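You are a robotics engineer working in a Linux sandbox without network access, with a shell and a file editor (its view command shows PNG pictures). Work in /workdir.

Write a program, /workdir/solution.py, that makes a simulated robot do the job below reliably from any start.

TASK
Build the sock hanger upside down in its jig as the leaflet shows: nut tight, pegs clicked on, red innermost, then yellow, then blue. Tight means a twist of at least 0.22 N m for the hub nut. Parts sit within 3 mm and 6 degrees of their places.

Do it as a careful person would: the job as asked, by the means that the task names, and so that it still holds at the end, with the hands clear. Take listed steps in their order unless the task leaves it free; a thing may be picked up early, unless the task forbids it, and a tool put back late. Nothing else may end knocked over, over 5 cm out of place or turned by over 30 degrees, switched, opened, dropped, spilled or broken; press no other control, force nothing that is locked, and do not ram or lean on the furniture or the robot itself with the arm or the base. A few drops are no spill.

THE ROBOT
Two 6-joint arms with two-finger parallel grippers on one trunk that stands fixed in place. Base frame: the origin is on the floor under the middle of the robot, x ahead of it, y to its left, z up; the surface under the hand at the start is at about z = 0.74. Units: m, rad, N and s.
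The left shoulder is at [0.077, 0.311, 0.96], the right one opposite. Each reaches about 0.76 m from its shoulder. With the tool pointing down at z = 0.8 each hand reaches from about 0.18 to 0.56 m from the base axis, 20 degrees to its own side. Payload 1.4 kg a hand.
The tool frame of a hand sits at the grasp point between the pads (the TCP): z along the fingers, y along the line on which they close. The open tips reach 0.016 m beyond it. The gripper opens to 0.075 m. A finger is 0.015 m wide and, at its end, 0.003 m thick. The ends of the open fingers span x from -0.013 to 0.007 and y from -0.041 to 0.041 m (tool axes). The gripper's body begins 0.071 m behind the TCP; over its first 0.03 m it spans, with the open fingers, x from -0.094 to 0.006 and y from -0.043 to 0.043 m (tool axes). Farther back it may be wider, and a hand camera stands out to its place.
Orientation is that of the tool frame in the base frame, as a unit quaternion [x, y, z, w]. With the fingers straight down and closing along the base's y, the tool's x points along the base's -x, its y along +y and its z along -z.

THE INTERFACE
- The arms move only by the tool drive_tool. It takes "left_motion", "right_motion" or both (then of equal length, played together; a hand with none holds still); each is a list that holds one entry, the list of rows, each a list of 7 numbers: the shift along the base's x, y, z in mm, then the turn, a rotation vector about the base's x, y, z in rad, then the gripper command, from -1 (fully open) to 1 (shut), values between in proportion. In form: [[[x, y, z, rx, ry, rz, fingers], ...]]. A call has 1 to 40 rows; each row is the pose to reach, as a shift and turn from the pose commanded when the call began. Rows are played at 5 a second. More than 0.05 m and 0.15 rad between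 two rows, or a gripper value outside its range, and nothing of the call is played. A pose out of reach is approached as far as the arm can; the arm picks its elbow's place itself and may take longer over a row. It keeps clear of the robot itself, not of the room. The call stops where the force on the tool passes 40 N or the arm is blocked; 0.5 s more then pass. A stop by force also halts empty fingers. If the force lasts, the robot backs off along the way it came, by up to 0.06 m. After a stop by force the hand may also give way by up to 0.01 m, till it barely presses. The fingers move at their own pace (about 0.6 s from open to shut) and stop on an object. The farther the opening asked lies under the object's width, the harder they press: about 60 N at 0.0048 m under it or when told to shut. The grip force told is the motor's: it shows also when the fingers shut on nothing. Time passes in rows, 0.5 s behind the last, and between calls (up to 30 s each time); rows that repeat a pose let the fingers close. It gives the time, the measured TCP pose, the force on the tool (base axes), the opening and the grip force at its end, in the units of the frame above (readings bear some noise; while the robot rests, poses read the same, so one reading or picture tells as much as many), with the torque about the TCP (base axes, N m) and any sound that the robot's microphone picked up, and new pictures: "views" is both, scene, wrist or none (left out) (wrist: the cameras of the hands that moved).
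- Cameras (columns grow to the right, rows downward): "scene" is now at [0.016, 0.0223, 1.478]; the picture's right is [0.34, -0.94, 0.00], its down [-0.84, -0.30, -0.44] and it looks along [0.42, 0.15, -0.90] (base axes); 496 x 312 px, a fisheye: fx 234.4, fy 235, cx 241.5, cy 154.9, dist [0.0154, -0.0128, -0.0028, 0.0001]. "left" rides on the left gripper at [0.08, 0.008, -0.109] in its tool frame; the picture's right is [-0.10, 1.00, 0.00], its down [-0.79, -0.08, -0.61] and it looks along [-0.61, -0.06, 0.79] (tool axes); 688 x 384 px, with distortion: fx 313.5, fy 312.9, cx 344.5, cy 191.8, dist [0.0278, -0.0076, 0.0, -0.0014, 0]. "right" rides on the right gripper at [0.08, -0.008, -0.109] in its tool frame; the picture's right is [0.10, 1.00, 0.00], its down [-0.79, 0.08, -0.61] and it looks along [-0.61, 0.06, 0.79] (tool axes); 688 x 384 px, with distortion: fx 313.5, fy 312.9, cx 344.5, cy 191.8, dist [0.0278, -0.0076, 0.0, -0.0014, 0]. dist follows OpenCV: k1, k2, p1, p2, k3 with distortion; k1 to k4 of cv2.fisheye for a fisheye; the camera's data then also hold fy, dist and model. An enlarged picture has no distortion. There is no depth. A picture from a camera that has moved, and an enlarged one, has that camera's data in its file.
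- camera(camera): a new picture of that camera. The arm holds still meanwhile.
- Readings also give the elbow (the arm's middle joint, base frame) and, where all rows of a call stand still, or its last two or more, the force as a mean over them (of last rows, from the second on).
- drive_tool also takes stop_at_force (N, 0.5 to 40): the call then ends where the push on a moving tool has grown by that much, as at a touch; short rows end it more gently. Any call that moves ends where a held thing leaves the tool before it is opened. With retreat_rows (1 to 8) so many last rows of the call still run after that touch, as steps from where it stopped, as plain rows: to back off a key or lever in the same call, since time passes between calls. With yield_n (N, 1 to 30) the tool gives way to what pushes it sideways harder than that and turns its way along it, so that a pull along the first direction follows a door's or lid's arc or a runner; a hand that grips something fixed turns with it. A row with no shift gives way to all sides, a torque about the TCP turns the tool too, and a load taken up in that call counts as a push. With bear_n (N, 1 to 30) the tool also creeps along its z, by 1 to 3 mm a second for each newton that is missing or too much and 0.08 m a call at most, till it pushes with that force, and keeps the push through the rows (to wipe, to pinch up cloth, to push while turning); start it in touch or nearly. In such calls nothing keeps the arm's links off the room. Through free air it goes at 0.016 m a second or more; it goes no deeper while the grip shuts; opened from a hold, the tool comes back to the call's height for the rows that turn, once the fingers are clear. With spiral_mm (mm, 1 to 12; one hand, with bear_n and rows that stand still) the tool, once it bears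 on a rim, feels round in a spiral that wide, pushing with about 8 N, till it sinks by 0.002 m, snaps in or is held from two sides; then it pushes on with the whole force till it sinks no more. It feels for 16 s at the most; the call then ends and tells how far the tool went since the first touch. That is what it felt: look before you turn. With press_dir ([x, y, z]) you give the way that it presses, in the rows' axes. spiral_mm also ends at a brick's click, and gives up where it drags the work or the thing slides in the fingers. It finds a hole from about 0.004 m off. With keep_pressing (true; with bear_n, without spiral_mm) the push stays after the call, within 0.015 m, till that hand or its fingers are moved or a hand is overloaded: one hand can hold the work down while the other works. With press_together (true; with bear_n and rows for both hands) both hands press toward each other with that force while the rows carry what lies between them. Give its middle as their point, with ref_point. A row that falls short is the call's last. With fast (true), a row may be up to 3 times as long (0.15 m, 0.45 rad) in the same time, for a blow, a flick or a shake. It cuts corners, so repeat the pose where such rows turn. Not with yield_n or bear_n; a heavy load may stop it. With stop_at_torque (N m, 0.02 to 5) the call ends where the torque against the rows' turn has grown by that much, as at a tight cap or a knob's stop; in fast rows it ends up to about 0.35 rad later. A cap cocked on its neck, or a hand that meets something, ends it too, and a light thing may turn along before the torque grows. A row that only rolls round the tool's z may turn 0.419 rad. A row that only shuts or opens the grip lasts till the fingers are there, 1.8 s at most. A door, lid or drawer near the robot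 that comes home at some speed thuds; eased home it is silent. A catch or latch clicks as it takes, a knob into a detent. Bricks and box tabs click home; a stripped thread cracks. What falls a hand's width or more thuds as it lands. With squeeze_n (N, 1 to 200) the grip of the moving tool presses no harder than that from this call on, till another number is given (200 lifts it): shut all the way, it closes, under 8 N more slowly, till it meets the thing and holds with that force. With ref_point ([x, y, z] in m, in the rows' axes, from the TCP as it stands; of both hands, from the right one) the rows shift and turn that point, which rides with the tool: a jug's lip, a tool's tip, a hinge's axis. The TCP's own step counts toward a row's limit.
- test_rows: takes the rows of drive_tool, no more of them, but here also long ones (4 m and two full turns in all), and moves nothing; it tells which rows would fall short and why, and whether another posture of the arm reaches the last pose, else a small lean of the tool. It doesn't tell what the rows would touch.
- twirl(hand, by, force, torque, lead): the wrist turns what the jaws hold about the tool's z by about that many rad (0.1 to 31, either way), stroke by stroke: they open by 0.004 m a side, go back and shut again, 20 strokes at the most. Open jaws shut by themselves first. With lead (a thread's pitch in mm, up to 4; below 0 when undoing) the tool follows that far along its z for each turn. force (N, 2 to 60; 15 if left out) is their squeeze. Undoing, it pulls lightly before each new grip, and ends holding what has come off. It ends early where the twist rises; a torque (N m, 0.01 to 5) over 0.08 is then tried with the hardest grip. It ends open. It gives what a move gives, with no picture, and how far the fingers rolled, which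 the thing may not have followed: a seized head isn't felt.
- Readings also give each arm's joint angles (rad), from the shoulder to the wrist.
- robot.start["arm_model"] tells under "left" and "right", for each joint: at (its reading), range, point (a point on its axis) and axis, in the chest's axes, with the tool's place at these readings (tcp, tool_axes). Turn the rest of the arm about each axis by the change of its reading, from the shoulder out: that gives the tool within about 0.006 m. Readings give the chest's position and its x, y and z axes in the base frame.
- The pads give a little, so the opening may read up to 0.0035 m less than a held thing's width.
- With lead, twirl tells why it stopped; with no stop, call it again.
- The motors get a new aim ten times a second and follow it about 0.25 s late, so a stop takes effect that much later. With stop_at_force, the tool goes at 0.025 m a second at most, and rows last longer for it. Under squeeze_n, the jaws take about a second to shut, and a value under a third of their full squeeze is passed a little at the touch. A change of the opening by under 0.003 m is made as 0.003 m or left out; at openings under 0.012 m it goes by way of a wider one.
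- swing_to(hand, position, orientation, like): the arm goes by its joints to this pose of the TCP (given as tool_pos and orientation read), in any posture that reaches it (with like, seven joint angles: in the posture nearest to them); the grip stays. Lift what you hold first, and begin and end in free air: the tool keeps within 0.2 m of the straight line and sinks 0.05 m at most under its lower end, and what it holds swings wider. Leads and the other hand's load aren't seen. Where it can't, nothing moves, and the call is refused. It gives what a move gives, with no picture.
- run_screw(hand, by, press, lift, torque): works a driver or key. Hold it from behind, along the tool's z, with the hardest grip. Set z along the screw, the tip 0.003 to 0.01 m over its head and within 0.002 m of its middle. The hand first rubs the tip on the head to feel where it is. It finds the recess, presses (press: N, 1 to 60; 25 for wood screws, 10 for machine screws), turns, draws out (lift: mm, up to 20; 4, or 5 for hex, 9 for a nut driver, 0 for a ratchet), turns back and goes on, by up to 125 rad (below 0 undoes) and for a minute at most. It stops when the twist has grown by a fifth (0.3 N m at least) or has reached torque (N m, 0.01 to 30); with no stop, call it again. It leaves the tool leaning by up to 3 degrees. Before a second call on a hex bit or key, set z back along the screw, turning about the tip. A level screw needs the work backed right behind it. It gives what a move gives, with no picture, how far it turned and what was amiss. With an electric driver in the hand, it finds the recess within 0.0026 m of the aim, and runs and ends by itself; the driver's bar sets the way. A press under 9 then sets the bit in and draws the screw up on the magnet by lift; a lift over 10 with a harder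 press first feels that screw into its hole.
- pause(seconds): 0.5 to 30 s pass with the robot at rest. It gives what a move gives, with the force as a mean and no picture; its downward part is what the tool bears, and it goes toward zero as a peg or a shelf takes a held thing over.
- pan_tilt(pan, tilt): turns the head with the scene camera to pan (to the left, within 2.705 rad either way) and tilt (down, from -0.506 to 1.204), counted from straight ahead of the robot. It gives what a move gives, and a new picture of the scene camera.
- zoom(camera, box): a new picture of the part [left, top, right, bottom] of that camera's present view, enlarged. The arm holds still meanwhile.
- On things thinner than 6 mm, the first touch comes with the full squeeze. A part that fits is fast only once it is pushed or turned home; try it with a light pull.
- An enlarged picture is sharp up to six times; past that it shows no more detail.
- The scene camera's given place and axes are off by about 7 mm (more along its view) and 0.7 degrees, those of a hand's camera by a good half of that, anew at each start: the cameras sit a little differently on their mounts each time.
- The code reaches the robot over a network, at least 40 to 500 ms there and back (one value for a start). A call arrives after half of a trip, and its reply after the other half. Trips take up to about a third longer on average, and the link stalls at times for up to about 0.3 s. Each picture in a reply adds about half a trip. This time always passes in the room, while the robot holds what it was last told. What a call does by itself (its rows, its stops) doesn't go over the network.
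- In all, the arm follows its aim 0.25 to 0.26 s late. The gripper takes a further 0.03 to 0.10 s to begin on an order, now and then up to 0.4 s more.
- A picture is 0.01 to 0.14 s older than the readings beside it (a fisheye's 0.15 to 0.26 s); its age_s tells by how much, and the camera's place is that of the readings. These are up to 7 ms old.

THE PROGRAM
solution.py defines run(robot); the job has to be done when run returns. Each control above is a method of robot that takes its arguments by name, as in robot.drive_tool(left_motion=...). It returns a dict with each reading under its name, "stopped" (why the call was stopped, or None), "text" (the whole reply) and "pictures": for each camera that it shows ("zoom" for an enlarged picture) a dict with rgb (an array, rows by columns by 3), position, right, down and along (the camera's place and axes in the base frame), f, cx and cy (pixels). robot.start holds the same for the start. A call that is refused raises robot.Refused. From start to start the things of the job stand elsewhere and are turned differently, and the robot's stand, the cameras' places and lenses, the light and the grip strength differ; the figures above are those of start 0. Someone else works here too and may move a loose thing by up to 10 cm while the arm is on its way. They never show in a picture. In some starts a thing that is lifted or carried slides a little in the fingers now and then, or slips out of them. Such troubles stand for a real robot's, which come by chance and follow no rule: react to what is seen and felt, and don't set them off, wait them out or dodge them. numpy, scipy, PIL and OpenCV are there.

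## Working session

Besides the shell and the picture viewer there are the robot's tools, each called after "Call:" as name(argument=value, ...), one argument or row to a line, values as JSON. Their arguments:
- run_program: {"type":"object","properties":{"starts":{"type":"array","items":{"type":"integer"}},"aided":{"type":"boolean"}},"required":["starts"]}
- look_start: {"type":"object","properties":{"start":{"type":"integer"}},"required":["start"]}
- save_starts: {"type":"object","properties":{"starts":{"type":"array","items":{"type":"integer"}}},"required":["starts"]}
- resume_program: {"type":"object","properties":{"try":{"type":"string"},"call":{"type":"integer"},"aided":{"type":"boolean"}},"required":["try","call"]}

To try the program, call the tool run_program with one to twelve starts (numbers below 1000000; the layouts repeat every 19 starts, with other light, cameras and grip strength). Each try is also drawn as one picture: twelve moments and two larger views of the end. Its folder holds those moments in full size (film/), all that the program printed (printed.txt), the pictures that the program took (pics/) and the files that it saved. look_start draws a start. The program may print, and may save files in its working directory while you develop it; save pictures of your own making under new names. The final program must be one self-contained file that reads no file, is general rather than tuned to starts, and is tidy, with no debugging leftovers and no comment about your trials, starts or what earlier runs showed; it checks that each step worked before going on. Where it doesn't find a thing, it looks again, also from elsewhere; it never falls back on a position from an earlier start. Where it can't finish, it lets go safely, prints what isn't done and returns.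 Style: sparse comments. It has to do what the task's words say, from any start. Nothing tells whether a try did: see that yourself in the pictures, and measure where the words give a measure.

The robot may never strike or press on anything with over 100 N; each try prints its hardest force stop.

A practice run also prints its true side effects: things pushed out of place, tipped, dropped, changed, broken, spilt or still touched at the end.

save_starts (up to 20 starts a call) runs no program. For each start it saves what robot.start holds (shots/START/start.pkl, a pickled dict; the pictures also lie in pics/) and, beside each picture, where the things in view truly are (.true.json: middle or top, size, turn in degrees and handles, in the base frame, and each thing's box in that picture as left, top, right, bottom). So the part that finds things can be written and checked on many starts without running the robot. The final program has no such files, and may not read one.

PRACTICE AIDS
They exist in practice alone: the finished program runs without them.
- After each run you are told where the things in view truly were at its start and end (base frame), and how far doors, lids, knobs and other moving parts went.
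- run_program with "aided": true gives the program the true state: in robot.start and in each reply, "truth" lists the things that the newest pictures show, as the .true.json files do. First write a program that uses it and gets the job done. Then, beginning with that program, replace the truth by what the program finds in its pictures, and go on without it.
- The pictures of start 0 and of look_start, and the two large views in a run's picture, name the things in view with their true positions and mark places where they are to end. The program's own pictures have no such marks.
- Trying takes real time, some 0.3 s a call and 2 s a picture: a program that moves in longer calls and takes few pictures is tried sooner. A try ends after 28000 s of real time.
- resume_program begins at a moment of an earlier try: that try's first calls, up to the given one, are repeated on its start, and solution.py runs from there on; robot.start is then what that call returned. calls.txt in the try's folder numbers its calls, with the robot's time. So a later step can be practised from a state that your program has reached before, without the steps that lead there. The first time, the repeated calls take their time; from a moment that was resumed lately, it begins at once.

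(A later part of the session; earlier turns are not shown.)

```bash
cd /workdir && sed -n 100,170p src/e_find.py; cat src/g_cell.py
```

```text
def square(side):
    return np.ones((side, side), np.uint8)


def largest(mask):
    count, labels = cv2.connectedComponents(mask)
    return (labels == 1 + np.bincount(labels.ravel(), minlength=count + 1)[1:].argmax()).astype(np.uint8)


def filled(mask):
    return cv2.fillConvexPoly(np.zeros_like(mask), cv2.convexHull(cv2.findNonZero(mask)), 1) if mask.any() else mask


def hole_darkness(picture, camera, T):
    """How much darker an arm is at its hole than on either side of it."""
    at = [picture.project(apply(inv(camera) @ T, circle(1.2, 12, ARM_HOLE + x, 0, 6) * MM)) for x in (0, -7, 7)]
    hole, *sides = (picture.sample(picture.tone, uv[None]).mean() for uv in at)
    return min(sides) - hole


class Survey:
    """A view from above, and what has been made out in it."""

    def __init__(self, pictures, camera):
        self.view = view = from_above(pictures, camera)
        self.camera = view.told
        self.masks = paint_map(view, view.middle)
        self.bare = largest(cv2.morphologyEx(self.masks['table'].astype(np.uint8), cv2.MORPH_OPEN, square(5)))
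        self.top = filled(self.bare | self.masks['table'] & view.middle)
        self.taken = ~view.covered
        self.bodies = []
        self.explain([(LEDGE, ALONE)], ALONE)

    def outline(self):
        """The corners of the table."""
        rays = self.view.rays(cv2.boxPoints(cv2.minAreaRect(cv2.findNonZero(self.top)))) @ self.camera[:3, :3].T
        return self.camera[:3, 3] + rays * (TABLE - self.camera[2, 3]) / rays[:, 2:]

    def register(self, jig):
        """Corrects the camera by the jig, a body; returns the correction."""
        before = self.camera
        self.camera = fit([self.view], before, spread(7, 7, 9, 0.7, 0.7, 0.7), [jig] + self.bodies)[0]
        return self.camera @ inv(before)

    def explain(self, parts, T):
        self.taken |= grown(shadow(self.view, self.camera, parts, T), 2) > 0
        self.bodies.append(Body(parts, T, weight=0))

    def ground(self, uv, height=0.0):
        rays = self.view.rays(uv) @ self.camera[:3, :3].T
        return self.camera[:3, 3] + rays * (TABLE + height - self.camera[2, 3]) / rays[:, 2:]

    def board(self):
        """The two ends of the leaflet's foot, or None."""
        sheet = largest(cv2.morphologyEx(self.masks['pale'].astype(np.uint8), cv2.MORPH_CLOSE, square(7)) & self.top)
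        if sheet.sum() < 4000:
            return None
        sheet = largest(cv2.morphologyEx(filled(sheet) & ~self.bare, cv2.MORPH_OPEN, square(29)))
        if sheet.sum() < 4000:
            return None
        self.taken |= (grown(filled(sheet), 3) > 0) & ~self.paint(KINDS['rack'])
        corners = self.ground(np.argwhere(sheet)[:, ::-1])
        return np.array([corners[np.argmin(corners[:, 0] - side * 0.5 * corners[:, 1])] for side in (1, -1)])

    def paint(self, kind):
        return np.any([self.masks[p] for p in kind.paints], axis=0)

    def seeds(self, kind, radius):
        """Pixels around which enough of the kind's paint is left unexplained."""
        free = (self.paint(kind) & ~self.taken & (grown(self.top, 25) > 0)).astype(np.uint8)


# ---------------------------------------------------------------- the work cell

class Thing:
    def __init__(self, kind, T, stand=None):
        self.kind, self.model, self.name = kind, kind.model, kind.name
        self.T, self.stand = T, stand
        self.fixed = kind.name == 'jig'
        self.grasp = self.in_hand = self.doubt = None

    def solids(self):
        return [apply(self.T, s) for s in self.model.solids]


def outside(region, points):
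    """How far the points lie beyond the outline of a region, seen from above."""
    sides = ConvexHull(region[:, :2]).equations
    return (points[:, :2] @ sides[:, :2].T + sides[:, 2]).max(1)


def looking(eye, target, roll):
    along = unit(target - eye)
    right = unit(np.cross(UP, along))
    return pose(eye, np.c_[right, np.cross(along, right), along]) @ turn(z=roll)


class Cell:
    def __init__(self, robot):
        self.robot = robot
        self.hands = [Hand(robot, side) for side in ('left', 'right')]
        self.things, self.jig, self.board = [], None, []
        self.scene_fix, self.active = np.eye(4), None
        self.table = self.laid_out = None
        self.rng = np.random.default_rng(0)

    def named(self, name, fixed):
        return [t for t in self.things if t.name == name and t.fixed == fixed]

    def missing(self):
        return {KINDS[name]: n - sum(t.name == name for t in self.things) for name, n in PARTS.items()}

    def room(self, *without):
        return Room([s for t in self.things if t not in without for s in t.solids()] + self.board)

    def scene_view(self):
        whole = Picture(self.robot.pan_tilt(pan=0.0, tilt=1.05)['pictures']['scene'])
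        pictures = []
        for y in (0.55, 0.18, -0.18, -0.55):
            centre = whole.project(apply(inv(whole.told), [0.47, y, TABLE]))[0]
            centre = np.clip(centre, 70, [whole.w - 70, whole.h - 70]).astype(int).tolist()
            corners = [centre[0] - 70, centre[1] - 70, centre[0] + 70, centre[1] + 70]
            pictures.append(Picture(self.robot.zoom(camera='scene', box=corners)['pictures']['zoom']))
        return Survey(pictures, self.scene_fix @ pictures[0].told)

    def first_survey(self):
        survey = self.scene_view()
        foot = survey.board()
        found = survey.find({KINDS['jig']: 1})
        if not found:
            raise Trouble('the jig was not found')
        jig = Body(JIG, found[0][1], spread(50, 50, 0.1, 0.05, 0.05, 10))
        survey.bodies.pop()
        self.scene_fix = survey.register(jig)
        survey.explain(jig.parts, jig.T)
        self.jig = Thing(KINDS['jig'], flat(*jig.T[:2, 3], TABLE, wrap(yaw_of(jig.T), np.pi)))
        self.things = [self.jig]
        if foot is not None:
            along = unit(foot[1] - foot[0])
            back = np.cross(UP, along) * np.sign(np.cross(UP, along)[0])
            ends = apply(self.scene_fix, foot + np.outer([-0.005, 0.005], along))
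            self.board = [np.array([e + d * back + h * UP for e in ends
                                    for d, h in ((0, 0), (0.08, 0.33), (0.2, 0.33), (0.2, 0))])]
        self.collect(survey)
        self.table = survey.outline()
        self.laid_out = np.vstack([s for t in self.things for s in t.solids()])

    def collect(self, survey):
        """Adds the things that are missing, as far as the survey shows them."""
        for kind, T in survey.find({KINDS['rack']: 2 - len(self.named('rack', False))}):
            rack = Thing(kind, T)
            self.things.append(rack)
            for place in RACK_PLACES:
                colour = survey.peg_colour(T @ place)
                if colour:
                    self.things.append(Thing(KINDS[colour + ' peg'], T @ place, rack))
        self.things += [Thing(kind, T) for kind, T in survey.find(self.missing())]

    def bulk(self, hand):
        """Points on the hand and its load, in the tool's frame."""
        load = [apply(hand.held.in_hand, SKINS[hand.held.model])] if hand.held else []
        return np.vstack([hand_skin(max(hand.opening, 0.01))] + load)

    def back_off(self, hand, by):
        hand.follow(hand.line(pose(by) @ hand.tool()) or [hand.shifted(hand.q, by)], 0.015)

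    def go(self, hand, q):
        if q is None:
            raise Trouble('a pose is out of reach')
        room, points = self.room(), self.bulk(hand)
        if room.depth(apply(hand.tool(), points), SNUG) > 0:
            self.back_off(hand, min(0.1, room.depth(apply(hand.tool(), points), CLOSE) + 0.005) * UP)
        path = room.route(hand, q, points)
        if path is None:
            raise Trouble('no clear way was found')
        if hand.follow(path, 0.045):
            raise Lost(f'the {hand.side} arm was stopped on its way')

    def use(self, hand):
        """One arm works at a time; the other waits aside."""
        if self.active not in (None, hand):
            self.go(self.active, PARKED)
        if hand not in (None, self.active):
            hand.rest_here()
        self.active = hand

    def structure(self, *without):
        return Body([(t.model, t.T) for t in self.things if t.fixed and t not in without], np.eye(4))

    def fingers(self, hand, **options):
        return Body(hand.parts(), inv(hand.lens), rides=True, **options)

    def others(self, near, *without):
        """What may hide a part of the view."""
        return Body([(t.model, t.T) for t in self.things if not t.fixed and t not in without
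                     and np.linalg.norm(t.T[:2, 3] - near[:2]) < 0.25], np.eye(4), weight=0)

    def viewpoints(self, hand, target, far, count, sides=(0, -0.8, 0.8, -1.6, 1.6, -2.4, 2.4, np.pi)):
        """Joint poses, unlike each other, from which the hand's camera sees the target."""
        room, points, options = self.room(), hand_skin(FULL_OPEN), []
        solids = [(t.model, t.T) for t in self.things if t.model.distance(apply(inv(t.T), [target]))[0] > MM] + [(LEDGE, ALONE)]
        marks = target + circle(10, 8, n=4) * MM
        home = np.arctan2(*(hand.chain.points[0] - target)[1::-1])
        for more, side, rise, roll in product((0, 0.05), sides, (0.75, 0.55, 0.95, 1.2), (0, -0.3, 0.3)):
            eye = apply(pose(target) @ turn(z=home + side) @ turn(y=-rise), [far + more, 0, 0])
            tool = looking(eye, target, roll) @ turn(x=-0.12) @ inv(hand.lens)
            q = hand.solve(tool, slack=0.1) if room.depth(apply(tool, points), WIDE) < -0.015 else None
            if q is not None and abs(q[4] - np.pi / 2) < 0.8 and trunk_gap(hand, q, points) > 0.015:
                options.append((unhidden(marks - eye, [(m, pose(-eye) @ T) for m, T in solids]).sum(), q))
        options = [q for shown, q in options if shown == max(o[0] for o in options)]
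        chosen = options[:1]
        while 0 < len(chosen) < min(count, len(options)):
            chosen.append(max(options, key=lambda q: min(np.linalg.norm(q - c) for c in chosen)))
        return chosen

    def find_fingers(self, hand):
        """Measures where the camera sits on the hand; returns whether the fingers were made out well."""
        shots, found = [], []
        for opening, zoom in ((FULL_OPEN, 1.5), (0.02, 2.0)):
            hand.set_grip(opening)
            shots.append((hand.picture(apply(inv(hand.lens), [0, 0, -0.005]), zoom), hand.parts()[:2]))
        hand.set_grip(FULL_OPEN)
        for step in product(range(-8, 9, 4), repeat=3):
            prior, cov = inv(hand.told_lens), moved_spread(spread(4, 4, 4, 0.4, 0.4, 0.4), hand.told_lens)
            T, matches = prior @ pose(np.array(step) * MM), []
            for picture, parts in shots:
                body = Body(parts, prior, cov, rides=True)
                body.T = T
                for reaches in ((16, 12, 9), (7, 5, 4, 3, 3)):
                    fit([picture], np.eye(4), np.eye(6), [body], reaches)
                prior, T, cov = body.T, body.T, 3 * body.post
                matches.append(body.match)
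            found.append((np.mean(matches), inv(T)))
        match, hand.lens = max(found, key=lambda f: f[0])
        log('  fingers', hand.lens[:3, 3] / MM, round(match, 2), sum(f[0] > match - 0.03 for f in found))  # DEBUG
        return match > 0.7

    def sight_jig(self, hand):
        """Corrects the hand's calibration by a view of the jig."""
        picture, jig = hand.picture(), self.structure()
        bodies = [jig, self.fingers(hand, weight=0), self.others(self.jig.T[:3, 3])]
        expected, cov = hand.camera()[0], hand.camera_spread()
        rng = np.random.default_rng(0)
        for attempt in range(14):
            camera = expected @ twist(rng.multivariate_normal(np.zeros(6), cov) * min(attempt, 1.5))
            camera = camera @ slide(picture, camera, bodies, [jig], 70)
            camera = fit([picture], camera, 4 * cov, bodies, (40, 30, 22, 16, 12, 8), expected)[0]
            camera, seen_cov = fit([picture], camera, cov, bodies, (7, 5, 4, 3, 3), expected)
            if jig.match > 0.62:
                break
        log('  jig', mmdeg(untwist(inv(expected) @ camera)), round(jig.match, 2), round(jig.seen), attempt)  # DEBUG
        show(picture, camera, bodies, 'jig')  # DEBUG
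        if jig.match > 0.62:
            hand.learn(camera, seen_cov)
        return jig.match > 0.62

    def calibrate(self, hand):
        good = 0
        for q in self.viewpoints(hand, self.jig.T[:3, 3] + 0.06 * UP, 0.28, 8, (0, -0.4, 0.4, -0.8, 0.8)):
            self.go(hand, q)
            good += self.sight_jig(hand)
            if good == 4:
                break
        if good < 2:
            raise Trouble(f'the {hand.side} hand could not make out the jig')
```

```bash
cd /workdir && cat src/f_plan.py src/h_hold.py
```

```text
# ---------------------------------------------------------------- keeping clear

CELL = 2 * MM
MAP_CORNER, MAP_SHAPE = np.array([-0.1, -0.9]), (550, 900)
SNUG, CLOSE, WIDE = 2.5 * MM, 8 * MM, 17 * MM
CRUISE = 0.11


def skin(solids, spacing):
    """Points spread over the surfaces of convex solids."""
    points = []
    for solid in solids:
        for a, b, c in solid[ConvexHull(solid).simplices]:
            n = 1 + int(2 * max(np.linalg.norm(b - a), np.linalg.norm(c - a), np.linalg.norm(c - b)) / spacing)
            u, v = np.array([(i, j) for i in range(n + 1) for j in range(n + 1 - i)]).T / n
            points.append(a + np.outer(u, b - a) + np.outer(v, c - a))
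    points = np.vstack([np.vstack(solids)] + points)
    return points[np.unique(np.round(points / spacing), axis=0, return_index=True)[1]]


FINGER_SKIN = {s: skin(m.solids, 5 * MM) for s, m in FINGERS.items()}
PALM_SKIN = skin(PALM.solids + [s * MM for s in (box(66, 98, -21, 21, -130, -98), box(0, 80, -14, 14, -140, -112),
                                                 lathe([(42, -140), (42, -215)], -44, 0, 12))], 14 * MM)


def hand_skin(opening):
    return np.vstack([FINGER_SKIN[s] + [0, s * opening / 2, 0] for s in (1, -1)] + [PALM_SKIN])


# What the robot keeps off its own trunk, whatever the opening.
GUARD = np.vstack([hand_skin(FULL_OPEN), skin([box(-102, 0, -64, 64, -75, -46) * MM], 16 * MM)])


def trunk_gap(hand, q, points):
    """The room to spare between the robot's trunk and points that ride on the tool."""
    X = apply(hand.chain.forward(q)[0], np.vstack([points, GUARD]))
    if X[:, 0].min() < 0.2:
        X = np.vstack([X, apply(hand.tool(q), points)])
    X = X[X[:, 0] < 0.2, None]
    return np.linalg.norm(np.maximum(0, np.maximum(TRUNK[:, 0] - X, X - TRUNK[:, 1])), axis=2).min(initial=0.04) - 6 * MM


def raise_heights(heights, solid):
    planes = ConvexHull(solid).equations
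    low = np.clip(((solid.min(0)[:2] - MAP_CORNER) / CELL).astype(int), 0, MAP_SHAPE)
    high = np.clip(((solid.max(0)[:2] - MAP_CORNER) / CELL).astype(int) + 2, 0, MAP_SHAPE)
    window = heights[low[0]:high[0], low[1]:high[1]]
    cells = (np.moveaxis(np.indices(window.shape), 0, 2) + low) * CELL + MAP_CORNER
    nz = np.where(np.abs(planes[:, 2]) < 1e-4, 1e-4, planes[:, 2])
    z = -(cells @ planes[:, :2].T + planes[:, 3] - 0.5 * CELL * np.hypot(planes[:, 0], planes[:, 1])) / nz
    top, bottom = z[..., nz > 0].min(2), z[..., nz < 0].max(2)
    np.maximum(window, np.where(top > bottom, np.minimum(top, solid[:, 2].max()), 0), out=window)


class Room:
    """The height of whatever stands at each spot of the table."""

    def __init__(self, solids):
        heights = np.full(MAP_SHAPE, TABLE)
        for solid in solids:
            raise_heights(heights, solid)
        self.maps = {}
        for margin, over in ((SNUG, 0.8 * MM), (CLOSE, CLOSE), (WIDE, 1.3 * WIDE)):
            disc = cv2.getStructuringElement(cv2.MORPH_ELLIPSE, (2 * int(round(margin / CELL)) + 1,) * 2)
            self.maps[margin] = cv2.dilate(heights.astype(np.float32), disc) + over

    def depth(self, points, margin):
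        """How far the points would have to rise to keep the margin."""
        i, j = np.clip(((points[:, :2] - MAP_CORNER) / CELL + 0.5).astype(int), 0, np.array(MAP_SHAPE) - 1).T
        return (self.maps[margin][i, j] - points[:, 2]).max()

    def meet(self, eye, ray):
        """Where a ray comes down on the table, or on what stands there."""
        return next((X for X in eye + np.outer(np.arange(0.1, 1.4, 0.004), ray) if self.depth(X[None], SNUG) > -8 * MM), eye + 1.4 * ray)

    def route(self, hand, goal, points):
        """Joint way points to the goal on which the points, riding on the tool, stay clear; or None."""
        start = hand.q
        fixed = inv(hand.chain.forward(goal + hand.bent(goal))[0]) @ inv(twist(hand.x[hand.BASE])) @ hand.tool(goal)
        base, bend = twist(hand.x[hand.BASE]), hand.bent(goal)
        spots = [hand.tool(q)[:2, 3] for q in (start, goal)]

        def clear(q, floor, near):
            T = base @ hand.chain.forward(q + bend)[0] @ fixed
            X = apply(T, points)
            ends = min(np.linalg.norm((q - e) * JOINT_LEVERS) for e in (start, goal))
            aside = min(np.linalg.norm(T[:2, 3] - spot) for spot in spots)
            margin, gap = (WIDE, 0.012) if ends > 3.5 * near else (CLOSE, 0.002) if ends > near else (SNUG, -0.0055)
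            return (X[:, 2].min() > TABLE + min(floor, 1.5 * (aside - 0.04))
                    and self.depth(X, margin) < 0 and trunk_gap(hand, q, points) > gap)

        def passable(path, *care):
            for a, b in zip(path, path[1:]):
                n = 2 + int(np.linalg.norm((b - a) * JOINT_LEVERS) / 0.008)
                if not all(clear(q, *care) for q in a + np.outer(rng.permutation(n) + 0.5, b - a) / n):
                    return False
            return True

        def exits(q):
            outs = [[]] + [[hand.shifted(q, [0.05, 0, 0.02])]] * int(trunk_gap(hand, hand.shifted(q, 0.04 * UP), points) < 0.015)
            return [out + [hand.shifted([q, *out][-1], lift * UP)] for lift in (0, 0.03, 0.06, 0.1, 0.15, 0.22) for out in outs]

        rng, ups, downs = np.random.default_rng(1), exits(start), [way[::-1] for way in exits(goal)]
        paths = [[start, *up, *down, goal] for up, down in product(ups, downs)]
        for _ in range(300):
            via = hand.shifted(start + (goal - start) * rng.uniform(0.2, 0.8) + rng.normal(0, 0.2, 6), rng.uniform(0, 0.2) * UP)
            if hand.chain.slack(via) > 0.01:
                paths.append([start, *ups[rng.integers(len(ups) - 2)], via, *downs[rng.integers(len(downs) - 2)], goal])
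        paths.sort(key=lambda p: np.linalg.norm(np.diff(p, axis=0) * JOINT_LEVERS, axis=1).sum() + 0.1 * len(p))
        cares = (CRUISE, 0.015), (CRUISE, 0.04), (0, 0.04), (0, 0.1)
        return next((p[1:] for care in cares for p in paths if passable(p, *care)), None)


# ---------------------------------------------------------------- ways to hold the parts

class Grasp:
    """The tool's pose in a part's frame, the width between the pads, and how much wider they open (mm).

    Pads that close askew turn the part; seated is the grasp that they then have."""

    def __init__(self, T, width, spare, cost=0.0, seated=None):
        self.T, self.width, self.cost, self.seated = T, width * MM, cost, seated or self
        self.opening = min(FULL_OPEN, (width + spare) * MM)

    def fits(self, model):
        return all(model.distance(apply(T, hand_skin(w))).min() > 0.7 * MM
                   for T, w in ((self.seated.T, self.width + 3 * MM), (self.T, self.opening)))


def fan(at, bearing, width, depth, tilts, spare=14, cost=0.0, roll=0, skew=None):
    """Grasps that lean about a closing line through `at`, which lies `depth` from the tips (mm and degrees)."""
    def tool(tilt, about_x=0, about_z=0):
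        line = pose(np.array(at) * MM) @ turn(x=roll * DEG) @ turn(z=(bearing + about_z - 90) * DEG) @ turn(x=about_x * DEG)
        return line @ turn(y=np.pi + tilt * DEG) @ shift(z=(depth - 16) * MM)

    if skew is None:
        return [Grasp(tool(tilt), width, spare, cost + (tilt / 50) ** 2) for tilt in tilts]
    return [Grasp(tool(tilt, *skew), width, spare, cost + np.abs(skew).sum() / 15, Grasp(tool(tilt), width, 8)) for tilt in tilts]


def fitting(grasps):
    return {model: [g for g in options if g.fits(model)] for model, options in grasps.items()}


TILTS, SLANTS, SIDEWAYS = np.arange(-60, 61, 7.5), np.arange(30, 61, 7.5), np.arange(45, 136, 15)
ARM_SPOTS = (-38, 0), (-10, 0.2), (20, 0.6), (45, 1.0)
GRASPS = fitting({
    HOOK: [g for a, side in product(np.arange(-60, 61, 15), (0, 180))
           for g in fan((0, 0, 21), a + side, 8, 6, np.arange(-90, 91, 7.5), spare=16, cost=(a * DEG) ** 2)],
    HUB: [g for a in (0, -15, 15) for g in fan((0, 0, 10), 45 + a, 64, 4.5, TILTS, cost=abs(a) / 25)],
    NUT: fan((0, 0, 13.5), 0, 32, 6, TILTS, spare=18),
    ARM: [g for (x, cost), side in product(ARM_SPOTS, (90, -90)) for g in fan((x, 0, 8), side, 14, 3, TILTS, cost=cost)],
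    PEG: fan((0, 0, 55), 0, 14, 8, TILTS) + fan((0, 0, 56), 90, 12, 8, TILTS, cost=0.3)
    + [g for s in (1, -1) for g in fan((0, -2 * s, 54), 0, 14, 3, s * SLANTS, cost=2) + fan((s, 0, 54), 90, 12, 3, s * SLANTS, cost=2)]})
# These only serve to lay a part down elsewhere.
MAKESHIFTS = fitting({
    ARM: [g for x, side, roll in product((-72, -60, -45, 0, 45, 60, 72), (90, -90), (-20, -10, 0, 10, 20)) for tilt in TILTS
          for g in fan((x, 0, 9), side, 14, 2.5, [tilt], 14, 0.5 + abs(x) / 50 + (tilt / 50) ** 2, skew=(roll, 0))]
    + [g for x, side, roll, skew in product((-42, 2, 47), (90, -90), (-90, 90), (0, -15, 15))
       for g in fan((x, -3.5 * np.sign(roll), 6), side, 12, 3, TILTS[2:-2:2], cost=abs(x) / 50, roll=roll, skew=(skew, 0))]
    + [g for x, a, tilt in product(STUDS, range(0, 360, 20), (-45, -37, -30, -15, 0, 15, 30, 37, 45))
       for g in fan((x, 0, 16 + abs(tilt) / 15), a, 6, 2, [tilt], 14, 2.5 + abs(x) / 50)],
    PEG: [g for s, skew in product((1, -1), product((0, -22, 22), repeat=2))
          for g in fan((0, -s, 57), 0, 14, 4, s * SIDEWAYS, 16, 2, skew=skew) + fan((0, 0, 57), 90, 12, 4, s * SIDEWAYS, 16, 2, skew=skew)]
    + [g for a in range(0, 360, 20) for g in fan((0, 0, 6), a, 14, 3.5, SIDEWAYS, 12, 3, skew=(0, 0))]})
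SYMMETRY = {HOOK: 1, HUB: 4, NUT: 24, ARM: 1, PEG: 2}
SKINS = {model: skin(model.solids, 4 * MM) for model in GRASPS}


def alike(model, T):
    return [T @ turn(z=-2 * np.pi * k / SYMMETRY[model]) for k in range(SYMMETRY[model])]


def clearing(room, empty, loaded, way, least):
    """How far the hand and its load go along the way to be well clear: inf if hemmed in, None if they meet something."""
    if way[2] > 0.999:
        far = max(least, room.depth(loaded, CLOSE) + 0.012)
        return far if far < 0.14 else np.inf
    for far in np.arange(0.005, 0.1, 0.005):
        if room.depth((loaded if far > 0.012 else empty) + far * way, SNUG) > 1.5 * MM:
            return None
        if far * way[2] >= 0.7 * least and room.depth(loaded + far * way, CLOSE) < -0.008:
            return far
    return np.inf


def station(hand, room, T, grasp, model, rise=0.03, slack=0.06):
    """Whether the hand can work with the part at T: returns a cost and the shift to where it comes in from, or None."""
    tool = T @ grasp.T
    if tool[2, 2] > -0.3:
        return None
    points = hand_skin(grasp.opening)
    empty = apply(tool, points)
    q = hand.solve(tool, slack=slack) if room.depth(empty, SNUG) < (0 if slack else 2 * MM) else None
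    need = 3 * MM if slack else -4 * MM
    if q is None or trunk_gap(hand, q, points) < need:
        return None
    loaded = np.vstack([empty, apply(T, SKINS[model])])
    for way in [unit(UP - tool[2, 1] * tool[:3, 1])] + [-tool[:3, 2]] * int(loaded[:, 2].min() < TABLE + 0.01):
        far = clearing(room, empty, loaded, way, rise)
        if far is None:
            continue
        away = (rise if far == np.inf else far) * way
        above = hand.solve(pose(away) @ tool, q, slack=slack / 2)
        gap = -1 if above is None else min(trunk_gap(hand, k, points) for k in (q, (q + above) / 2, above))
        if gap >= need:
            left = min(hand.chain.slack(q), hand.chain.slack(above) + 0.03)
            upper = empty[points[:, 2] < -0.02]
            risks = room.depth(upper, CLOSE) > 0, room.depth(upper, WIDE) > 0, far == np.inf, gap < 0.012
            return 0.12 / (left + 0.05) + np.dot(risks, (0.8, 0.2, 3, 1)), away
    return None


# ---------------------------------------------------------------- picking up and putting down

def in_frame(cov, frame, T):
    """A covariance of the pose T, given along the axes of another frame."""
    return moved_spread(cov, inv(T) @ frame)


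def draw_from(rng, cov, scale=1.0):
    return twist(scale * rng.multivariate_normal(np.zeros(6), cov))


def surprise(T, prior, cov):
    v = untwist(inv(prior) @ T)
    return v @ np.linalg.solve(cov, v)


def slipping(thing, mm, degrees):
    """How a held thing may have shifted: it slides along the pads, and a round one rolls between them."""
    cov = in_frame(spread(mm, 0.3, mm, 0.5, degrees, 0.5), shift(z=0.009), thing.in_hand)
    return cov + spread(0, 0, 0, 0, 0, min(2 * degrees, 20) * (thing.model in (HOOK, HUB)))


class Handler(Cell):
    def look(self, hand, subjects, movers, close=None, rough=False):
        """Fits the camera, the subjects (bodies that stand for the movers) and what the hand holds to new pictures."""
        pictures = [hand.picture()]
        expected, cov = hand.camera()[0], hand.camera_spread()
        if close is not None:
            pictures.append(hand.picture(apply(inv(expected), close), 2.6))
        bodies = subjects + [self.structure(*movers), self.fingers(hand, weight=0), self.others(hand.tool()[:3, 3], *movers)]
        held = self.find_held(hand, pictures, expected, bodies) if hand.held else None
        bodies += [held] if held else []
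        best, rng, scores = None, np.random.default_rng(0), []
        for attempt in range(12):
            scale = min(1, 0.5 * max(0, attempt - 1))
            camera = expected @ draw_from(rng, cov, 1.5 * scale)
            for b in subjects:
                b.T = b.prior @ draw_from(rng, b.cov, scale)
                if rough:
                    self.slide_body(pictures[0], camera, bodies, b, 45)
            if rough or attempt:
                camera = fit(pictures[:1], camera, 2 * cov, bodies, (24, 18, 12, 9), expected)[0]
            camera, seen_cov = fit(pictures, camera, cov, bodies, (10, 7, 5, 4, 3, 3), expected)
            shown = [b for b in bodies if b.seen > 15]
            scores.append(sum((b.match - 0.3) * b.seen for b in shown) - 0.3 * surprise(camera, expected, cov))
            if scores[-1] == max(scores):
                best = camera, seen_cov, [dict(vars(b)) for b in bodies]
            if all(b.match > 0.62 for b in shown) or sum(s > 0.97 * max(scores) for s in scores) > 2:
                break
        camera, seen_cov, states = best
        for b, state in zip(bodies, states):
            vars(b).update(state)
        log('  look', mmdeg(untwist(inv(expected) @ camera)), ' '.join(f'{b.match:.2f}/{b.seen:.0f}' for b in bodies if b.weight), attempt,  # DEBUG
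            *[mmdeg(untwist(inv(b.prior) @ b.T)) for b in subjects])  # DEBUG
        for p in pictures: show(p, camera, bodies, 'look')  # DEBUG
        if all(b.match > 0.45 for b in bodies if b.seen > 15):
            hand.learn(camera, seen_cov)
        if held:
            log('    held', mmdeg(untwist(inv(hand.held.in_hand) @ hand.lens @ held.T)), 'sd', mmdeg(np.sqrt(np.diag(held.post))))  # DEBUG
            hand.held.in_hand = hand.lens @ held.T
        return pictures, camera, bodies

    def slide_body(self, picture, camera, bodies, body, span):
        """Shifts a body, level, to where its edges fit best."""
        centre = np.mean([apply(body.T @ T, m.centre) for m, T in body.parts], axis=0)
        ray = camera[:3, :3] @ apply(inv(camera @ slide(picture, camera, bodies, [body], span)), centre)
        body.T = pose(camera[:3, 3] + ray * (centre[2] - camera[2, 3]) / ray[2] - centre) @ body.T

    def find_held(self, hand, pictures, camera, bodies):
        """The held thing as a body that rides with the camera; it is searched for if it has slid."""
        thing = hand.held
        rng, found = np.random.default_rng(0), []
        for attempt in range(25):
            size = min(attempt, 6)
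            body = Body(thing.model, inv(hand.lens) @ thing.in_hand, slipping(thing, 1 + 1.5 * size, 2 + 3 * size), rides=True)
            around = [body, self.fingers(hand, weight=0)]
            if attempt:
                body.T = body.prior @ draw_from(rng, body.cov, 0.7 * (attempt > 1))
                fit(pictures[:1], camera, np.eye(6), around, (30, 22, 16, 12, 9))
            fit(pictures, camera, np.eye(6), around, (10, 7, 5, 4, 3))
            odd = np.sqrt(surprise(body.T, body.prior, slipping(thing, 5, 10)))
            score = body.match * body.seen / (body.seen + 8) - 0.03 * odd
            found.append((score + 0.25 * (attempt == 0), body))
            if score > 0.55:
                break
        else:
            body = max(found, key=lambda f: f[0])[1]
        if attempt: log('    slid?', attempt, round(body.match, 2), round(found[0][1].match, 2))  # DEBUG
        return body

    def find_loose(self, hand, thing, rough):
        """Looks at a thing from close by; a peg in a rack is found by way of its rack."""
        group = [t for t in self.things if thing.stand and thing.stand in (t, t.stand)] or [thing]
        centre = np.mean([apply(t.T, t.model.centre) for t in group], axis=0)
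        level = thing.stand or thing.kind.at_rest(thing.T) is not None
        frame = pose(np.r_[centre[:2], TABLE] if level else centre)
        doubt = spread(*[10 if rough else 2] * 2, *((0.3, 0.2, 0.2) if level else (1, 2, 2)), 3 if rough else 2)
        body = Body([(t.model, inv(frame) @ t.T) for t in group], frame, doubt)
        pictures, camera, bodies = self.look(hand, [body], group, rough=rough)
        if body.match < 0.45 and (rough or body.seen > 15):
            raise Lost(f'the {thing.name} is not where it was')
        for t in group:
            t.T = body.T @ inv(frame) @ t.T
        if rough and thing.model is ARM and lean_of(thing.T) < 0.3:
            self.check_arm(thing, body.match, pictures[0], camera, bodies[2:])

    def check_arm(self, arm, match, picture, camera, around):
        """An arm looks much the same end for end, or shifted by a stud."""
        def merit(T, edges):
            hole = apply(inv(camera) @ T, np.array([ARM_HOLE, 0, 12]) * MM)
            return edges + 0.3 * np.clip(hole_darkness(picture, camera, T), 0, 0.5) * picture.holds(picture.project(hole), 15)[0]

        rivals = [Body(ARM, arm.T @ shift(x=x * MM) @ turn(z=a), spread(8, 1, 1, 0.3, 0.3, 0.3))
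                  for x, a in product(range(-90, 91, 15), (0, np.pi))]
        for rival in rivals:
            fit([picture], camera, EXACT, [rival] + around, (12, 7, 4))
        best = max(rivals, key=lambda b: (merit(b.T, b.match) - 0.4) * b.seen)
        if np.linalg.norm(untwist(inv(arm.T) @ best.T) * [1, 1, 1, 0.1, 0.1, 0.1]) > 6 * MM \
                and merit(best.T, best.match) > merit(arm.T, match) + 0.05:
            log('  RIVAL', mmdeg(untwist(inv(arm.T) @ best.T)), best.match, match)  # DEBUG
            arm.T = best.T
            raise Trouble('an arm lies otherwise than it seemed')

    def move(self, hand, *goals, pace=0.015):
        path = hand.line(*goals)
        if path is None:
            raise Trouble('a pose is out of reach')
        if hand.follow(path, pace):
            raise Lost(f'the {hand.side} arm was stopped on its way')

    def way_in(self, hand, thing, grasp):
        way = station(hand, self.room(thing), thing.T, grasp, thing.model, slack=0)
        if way is None:
            raise Trouble(f'the {thing.name} cannot be taken as planned')
        return way[1]

    def approach(self, hand, thing, grasp):
        """Comes over the thing, looking first from a height at which nothing can be in the way."""
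        hover, points = pose(self.way_in(hand, thing, grasp)) @ thing.T @ grasp.T, hand_skin(grasp.opening)
        lack, room = max(0, TABLE + CRUISE - apply(hover, points)[:, 2].min()), self.room()
        low = hand.solve(hover, slack=-0.1)
        lookouts = hand.solve(hover @ shift(z=lack / hover[2, 2]), slack=0.02), hand.shifted(low, lack * UP)
        self.go(hand, next((q for q in lookouts if q is not None and trunk_gap(hand, q, points) > 4 * MM
                            and room.depth(apply(hand.tool(q), points), CLOSE) < 0), low))
        self.find_loose(hand, thing, True)
        hover = pose(self.way_in(hand, thing, grasp)) @ thing.T @ grasp.T
        if np.linalg.norm(hover[:3, 3] - hand.tool()[:3, 3]) > 0.04:
            self.go(hand, hand.solve(hover, slack=-0.1))
            self.find_loose(hand, thing, False)

    def reach(self, hand, thing, grasp):
        """Brings the open fingers around a thing; returns the way back."""
        hand.grip = 1 - 2 * grasp.opening / FULL_OPEN
        self.approach(hand, thing, grasp)
        away = self.way_in(hand, thing, grasp)
        self.move(hand, pose(away - 0.008 * unit(away)) @ thing.T @ grasp.T, thing.T @ grasp.T)
        log('  down', mmdeg(untwist(inv(thing.T @ grasp.T) @ hand.tool())))  # DEBUG
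        for _ in range(3):
            hand.align(np.eye(4), thing.T @ grasp.T, (1.5, 1.0, 1.3, 2, 2, 2), 6)
            self.find_loose(hand, thing, False)
            miss = untwist(inv(thing.T @ grasp.T) @ hand.tool())
            log('  at grasp', mmdeg(miss), hand.nudges)  # DEBUG
            if np.abs(miss[:3]).max() < (2.5 if grasp.cost < 2 else 1.6) * MM:
                break
        return away

    def pick(self, hand, thing, grasp):
        away = self.reach(hand, thing, grasp)
        hand.set_grip(0)
        off = untwist(inv(hand.tool()) @ thing.T @ grasp.T) * [1, 0, 1, 0, 1, 0]
        log('  gripped', hand.opening / MM, mmdeg(off))  # DEBUG
        if abs(hand.opening + 1.2 * MM - grasp.width) > 3.5 * MM:
            hand.set_grip(grasp.opening)
            self.back_off(hand, away)
            raise Lost(f'the {thing.name} was not caught')
        self.things.remove(thing)
        thing.grasp, thing.in_hand, thing.stand = grasp.seated, twist(off) @ inv(grasp.seated.T), None
        hand.held = thing
        self.back_off(hand, away)
        mishap(self, hand)  # DEBUG

    def carry(self, hand, goal):
        self.go(hand, hand.solve(goal @ inv(hand.held.in_hand), slack=0))

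    def peephole(self, hand, hover, spot):
        """The nearest pose to the hovering one from which neither the hand nor its load hides the spot."""
        thing, room = hand.held, self.room()
        points = np.vstack([hand_skin(hand.opening), apply(thing.in_hand, SKINS[thing.model])])
        marks = spot + np.vstack([circle(5, 0, n=6), circle(5, -9, n=6)]) * MM
        for far, way, rise in product((0, 0.012, 0.024, 0.036, 0.05), np.arange(8) * np.pi / 4, (0, 0.02)):
            T = shift(far * np.cos(way), far * np.sin(way), rise) @ hover
            tool = T @ inv(thing.in_hand)
            back = inv(tool @ hand.lens)
            X = apply(back, marks)
            placed = [(thing.model, back @ T)] + [(m, back @ tool @ offset) for m, offset in hand.parts()]
            if (np.abs(X[:, :2] / X[:, 2:]) < (0.9, 0.56)).all() and unhidden(X, placed).all() \
                    and room.depth(apply(tool, points), CLOSE) < 0 and hand.solve(tool, hand.q) is not None:
                return T
        return hover

    def aim_at(self, hand, goal, mouth, lift, gap, tolerance):
        """Holds the thing's mouth a gap over where it will engage, on the arc along which the shoulder lowers it."""
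        target = shift(z=lift) @ goal @ pose(mouth)
        way = hand.sinking(target[:3, 3])[0]
        frame = pose(target[:3, 3] - gap * way, turn(*np.cross(UP, -unit(way)))[:3, :3] @ goal[:3, :3])
        point = hand.held.in_hand @ pose(mouth, goal[:3, :3].T @ frame[:3, :3])
        before = untwist(inv(frame) @ hand.tool() @ point)
        if np.linalg.norm(before[:2]) > 8 * MM:
            self.move(hand, shift(z=0.008) @ frame @ inv(point), frame @ inv(point), pace=0.012)
        elif np.linalg.norm(before[:3]) > 5 * MM:
            self.move(hand, frame @ inv(point), pace=0.012)
        hand.align(point, frame, tolerance, 10)
        log('  aim', mmdeg(before), '->', mmdeg(untwist(inv(frame) @ hand.tool() @ point)), hand.nudges)  # DEBUG
        return np.abs(before / np.repeat([MM, DEG], 3) / tolerance).max()

    def offset(self, hand, goal):
        return untwist(inv(goal) @ hand.tool() @ hand.held.in_hand)

    def height(self, hand, goal, mouth):
        return apply(hand.tool() @ hand.held.in_hand, mouth)[2] - apply(goal, mouth)[2]

    def sink(self, hand, goal, mouth, height):
        """Lowers the held thing by the shoulder alone till its mouth is so high over the goal, or meets something."""
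        q = hand.q.copy()
        q[1] += hand.sinking(apply(hand.tool() @ hand.held.in_hand, mouth))[1] * (self.height(hand, goal, mouth) - height)
        rest, push = hand.leading(np.zeros(6)), hand.leading(np.eye(6)[1])
        first = hand.q + rest + 0.8 * (push - rest)
        hand.play([first + (q + push - first) * k / 4 for k in (0, 1, 2, 3, 4, 4)])
        log('  sunk', mmdeg(self.offset(hand, goal)), hand.force)  # DEBUG

    def press(self, hand, goal, mouth, height, force):
        hand.push(shift(z=height) @ goal @ inv(hand.held.in_hand), apply(goal, mouth), -force * UP)
        log('  pressed', force, mmdeg(self.offset(hand, goal)), hand.force)  # DEBUG
        return self.height(hand, goal, mouth)

    def let_go(self, hand):
        thing = hand.held
        hand.relax()
        thing.T, hand.held = hand.tool() @ thing.in_hand, None
        self.things.append(thing)
        hand.set_grip(thing.grasp.opening)

    def lay_down(self, hand, T, away):
        thing = hand.held
        self.carry(hand, pose(away) @ T)
        self.look(hand, [], [], apply(hand.tool(), [0, 0, 0.02]))
        lack = TABLE + MM - apply(T @ inv(thing.in_hand), hand_skin(hand.opening))[:, 2].min()
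        T = shift(z=max(0, lack)) @ T
        self.move(hand, shift(z=4 * MM) @ T @ inv(thing.in_hand))
        hand.align(thing.in_hand, shift(z=3 * MM) @ T, (4, 4, 3, 2, 2, 2), 2)
        self.press(hand, T, inv(thing.in_hand)[:3, 3], 0, 1)
        self.let_go(hand)
        self.back_off(hand, away)
```

```bash
cd /workdir && cat src/b_parts.py; cat ed.py; cat see.py; cat g.sh l.sh
```

```text
# ---------------------------------------------------------------- the parts (in mm, z up from their feet)

def jig_model():
    solids = [box(-175, 175, -15.9, 15.9, 0, 9), box(-15.9, 15.9, -175, 175, 0, 9), box(-38, 38, -30, 30, 0, 9)]
    for q in (0, 2):
        cheek = prism([(4.15, 9), (30, 9), (30, 78), (6.5, 78), (4.15, 74.8)], 0, -38, 38)
        solids += [spun(s, q) for s in (cheek, box(28.9, 38, -4.15, 4.15, 9, 74.8), box(-11.6, 11.6, 20.1, 30, 78, 83))]
    rail = np.array([(8.1, 86.5), (13.85, 86.5), (13.85, 95), (10.35, 95), (8.1, 90.9)])
    for q in range(4):
        solids.append(spun(box(150.4, 170, -13.85, 13.85, 9, 86.5), q))
        solids += [spun(prism(rail * [s, 1], 0, 150.4, 170), q) for s in (1, -1)]
    return Model(solids, step=3)


def hook_model():
    b = np.arange(12) * np.pi / 6
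    rings = [np.c_[(24 + 3.45 * np.cos(b)) * np.sin(t), 3.45 * np.sin(b), -36 + (24 + 3.45 * np.cos(b)) * np.cos(t)]
             for t in np.linspace(0.41, 5.23, 14)]
    bend = np.vstack([rings[0], np.c_[np.zeros(12), 3.45 * np.sin(b), -11.8 + 3.45 * np.cos(b)]])
    solids = [box(-13.6, 13.6, -13.6, 13.6, 0, 4.8), lathe([(4, 4.8), (4, 32), (3, 33)], n=16),
              lathe([(3.45, 0), (3.45, -14.3)], n=16), bend] + [np.vstack(rings[i:i + 2]) for i in range(13)]
    return Model(solids, step=2)


def hub_model():
    def sector(w, z):
        a = np.linspace(np.arcsin(w / 32), np.arccos(w / 32), 7)
        return np.r_[np.c_[32 * np.cos(a), 32 * np.sin(a), np.full(7, z)], [[w, w, z]]]

    solids = [lathe([(32, 0), (32, 4)], n=48), lathe([(8.6, 4), (8.6, 15.1)])]
    for q in range(4):
        solids.append(spun(np.vstack([sector(7.6, 4), sector(7.6, 13), sector(8.95, 15.1)]), q))
        solids.append(spun(lathe([(3, 4), (3, 13.1), (2.1, 14)], HUB_PIN, 0, 12), q))
    return Model(solids, [(circle(4.55, 15.1), UP)], step=2)


def arm_model():
    solids = [box(-80, 80, -7, 7, 0, 12)] + [lathe([(2.95, 12), (2.95, 20.2), (2.2, 21)], x, 0, 12) for x in STUDS]
    return Model(solids, [(circle(3.45, 12, ARM_HOLE, 0, 16), UP)], step=2)


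def nut_model():
    solids = [lathe([(29, 0), (29, 3)], n=48), lathe([(16, 3), (16, 20)], n=32)]
    return Model(solids, [(circle(4.2, 20), UP)], step=2)


def peg_model():
    solids = [lathe([(6.9, 0), (6.9, 12.3)], n=16), box(-1.5, 1.5, -2.8, 2.8, 12.3, 44.2)]
    for q in (0, 2):
        solids.append(spun(prism([(9.5, 16.8), (12.3, 16.8), (7.3, 44.2), (1.3, 44.2)], 1, -5.9, 5.9), q))
        solids.append(spun(prism([(0, 44.2), (7.3, 44.2), (6.35, 66), (3.95, 74.1), (0, 69.8)], 1, -5.9, 5.9), q))
    solids.append(lathe([(3.25, -6.35), (3.25, 6.35)], n=12)[:, [0, 2, 1]] + [0, 0, 43.3])
    return Model([s * 1.008 for s in solids], step=2)


def finger_model(side):
    levels = [(16, 5.9, -4.7, 0, 2.8), (4.3, 6, -15.2, 0, 4.8), (-11, 6.1, -29, 0.8, 7.5), (-25, 6, -41.6, 1.7, 13.2),
              (-39.7, 6, -56.3, 1.6, 19.4), (-51, 6.2, -89.4, 2.1, 23.8), (-60.4, 3.2, -91.7, 2.5, 25.1)]
    cuts = [box(back, front, side * inner, side * outer, z, z)[::2] for z, front, back, inner, outer in levels]
    return Model([np.vstack(cuts[k:k + 2]) for k in range(len(cuts) - 1)], step=2, dark=True)


STUDS, ARM_HOLE, HUB_PIN = (-20, 25, 70), -68, 22
JIG, HOOK, HUB, ARM, NUT, PEG = jig_model(), hook_model(), hub_model(), arm_model(), nut_model(), peg_model()
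RACK = Model([box(-41.8, 41.8, -65.8, 65.8, 0, 14)], step=3)
RACK_PLACES = [shift(x * 22.5 * MM, y * 44 * MM, 14 * MM) for x in (-1, 1) for y in (-1, 0, 1)]
FINGERS = {1: finger_model(1), -1: finger_model(-1)}
PALM = Model([box(-94, 7, -45, 45, -85, -60), lathe([(31, -85), (31, -175)], -44, 0, 12),
              box(-94, -70, -20, 20, -103, -85)], step=8)
TRUNK = np.array([[(-90, -450, 795), (160, 450, 857)], [(-90, -80, 700), (95, 80, 1600)],
                  [(-90, 245, 862), (115, 355, 1010)], [(-90, -355, 862), (115, -245, 1010)]]) * MM
LEDGE = Model([box(-90, 160, -420, 420, 860, 872)], step=100)
def sub(f,a,b):
    f='/workdir/src/'+f+'.py'; s=open(f).read(); assert s.count(a)==1,(f,a,s.count(a)); open(f,'w').write(s.replace(a,b))
def between(f,a,b,new):
    f='/workdir/src/'+f+'.py'; s=open(f).read(); i=s.index(a); j=s.index(b,i) if b else len(s); open(f,'w').write(s[:i]+new+s[j:])
"""see.py RUN COLS SCALE n n n ... -> v/a.jpg (overlays of logged looks); n suffix r = raw"""
from dev import *
_log=log
exec(open('/workdir/src/z_debug.py').read()); log=_log
def rundir(r): return sorted(glob.glob(f'/workdir/runs/{r}*'))[0] if not r.startswith('/') else r
def looked(r,n):
    d=rundir(r); files=sorted(glob.glob(d+'/pics/*.png'),key=lambda f:int(f.split('/')[-1].split('_')[0])); files=files[-int(open(d+'/npics').read()):]
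    return undump(f'{d}/d/{n:03d}.pkl',None,lambda k:load(files[k]))
if __name__=='__main__':
    ims=[]
    for a in sys.argv[4:]:
        p,c,b=looked(sys.argv[1],int(a.rstrip('r'))); im=p.rgb[:,:,::-1].copy() if a[-1]=='r' else overlay(p,c,b)
        s=float(sys.argv[3]); im=cv2.resize(im,None,fx=s,fy=s,interpolation=cv2.INTER_AREA); cv2.putText(im,a,(3,14),0,.45,(0,255,255),1); ims.append(im)
    tile(ims,'/workdir/v/a.jpg',int(sys.argv[2]))
#!/bin/bash
# g.sh RUN_START [pattern]
grep -E "${2:-TROUBLE|MISSED|DETOUR|ASIDE|RIVAL|slid|LOCATED|TESTDROP|SAVED end|thud|STOP}" runs/$1/log.txt | sed -E 's/ +/ /g' | cut -c1-${W:-150} | awk '{k=$0; sub(/^\[[0-9\/]*\] /,"",k); if(k==p){n++}else{if(n)print "   x" n; n=0; print} p=k} END{if(n)print "   x" n}'
#!/bin/bash
# l.sh RUN a b [exclude]
awk -v a=$2 -v b=$3 '{split(substr($1,2),x,"/"); if(x[1]+0>=a && x[1]+0<=b) print}' runs/$1/log.txt | sed -E 's/ +/ /g; s/\[ /[/g; s/ sd \[.*//; s/([0-9]\.[0-9])[0-9]([] ])/\1\2/g' | grep -vE "${4:-^$}" | cut -c1-${W:-150}
```

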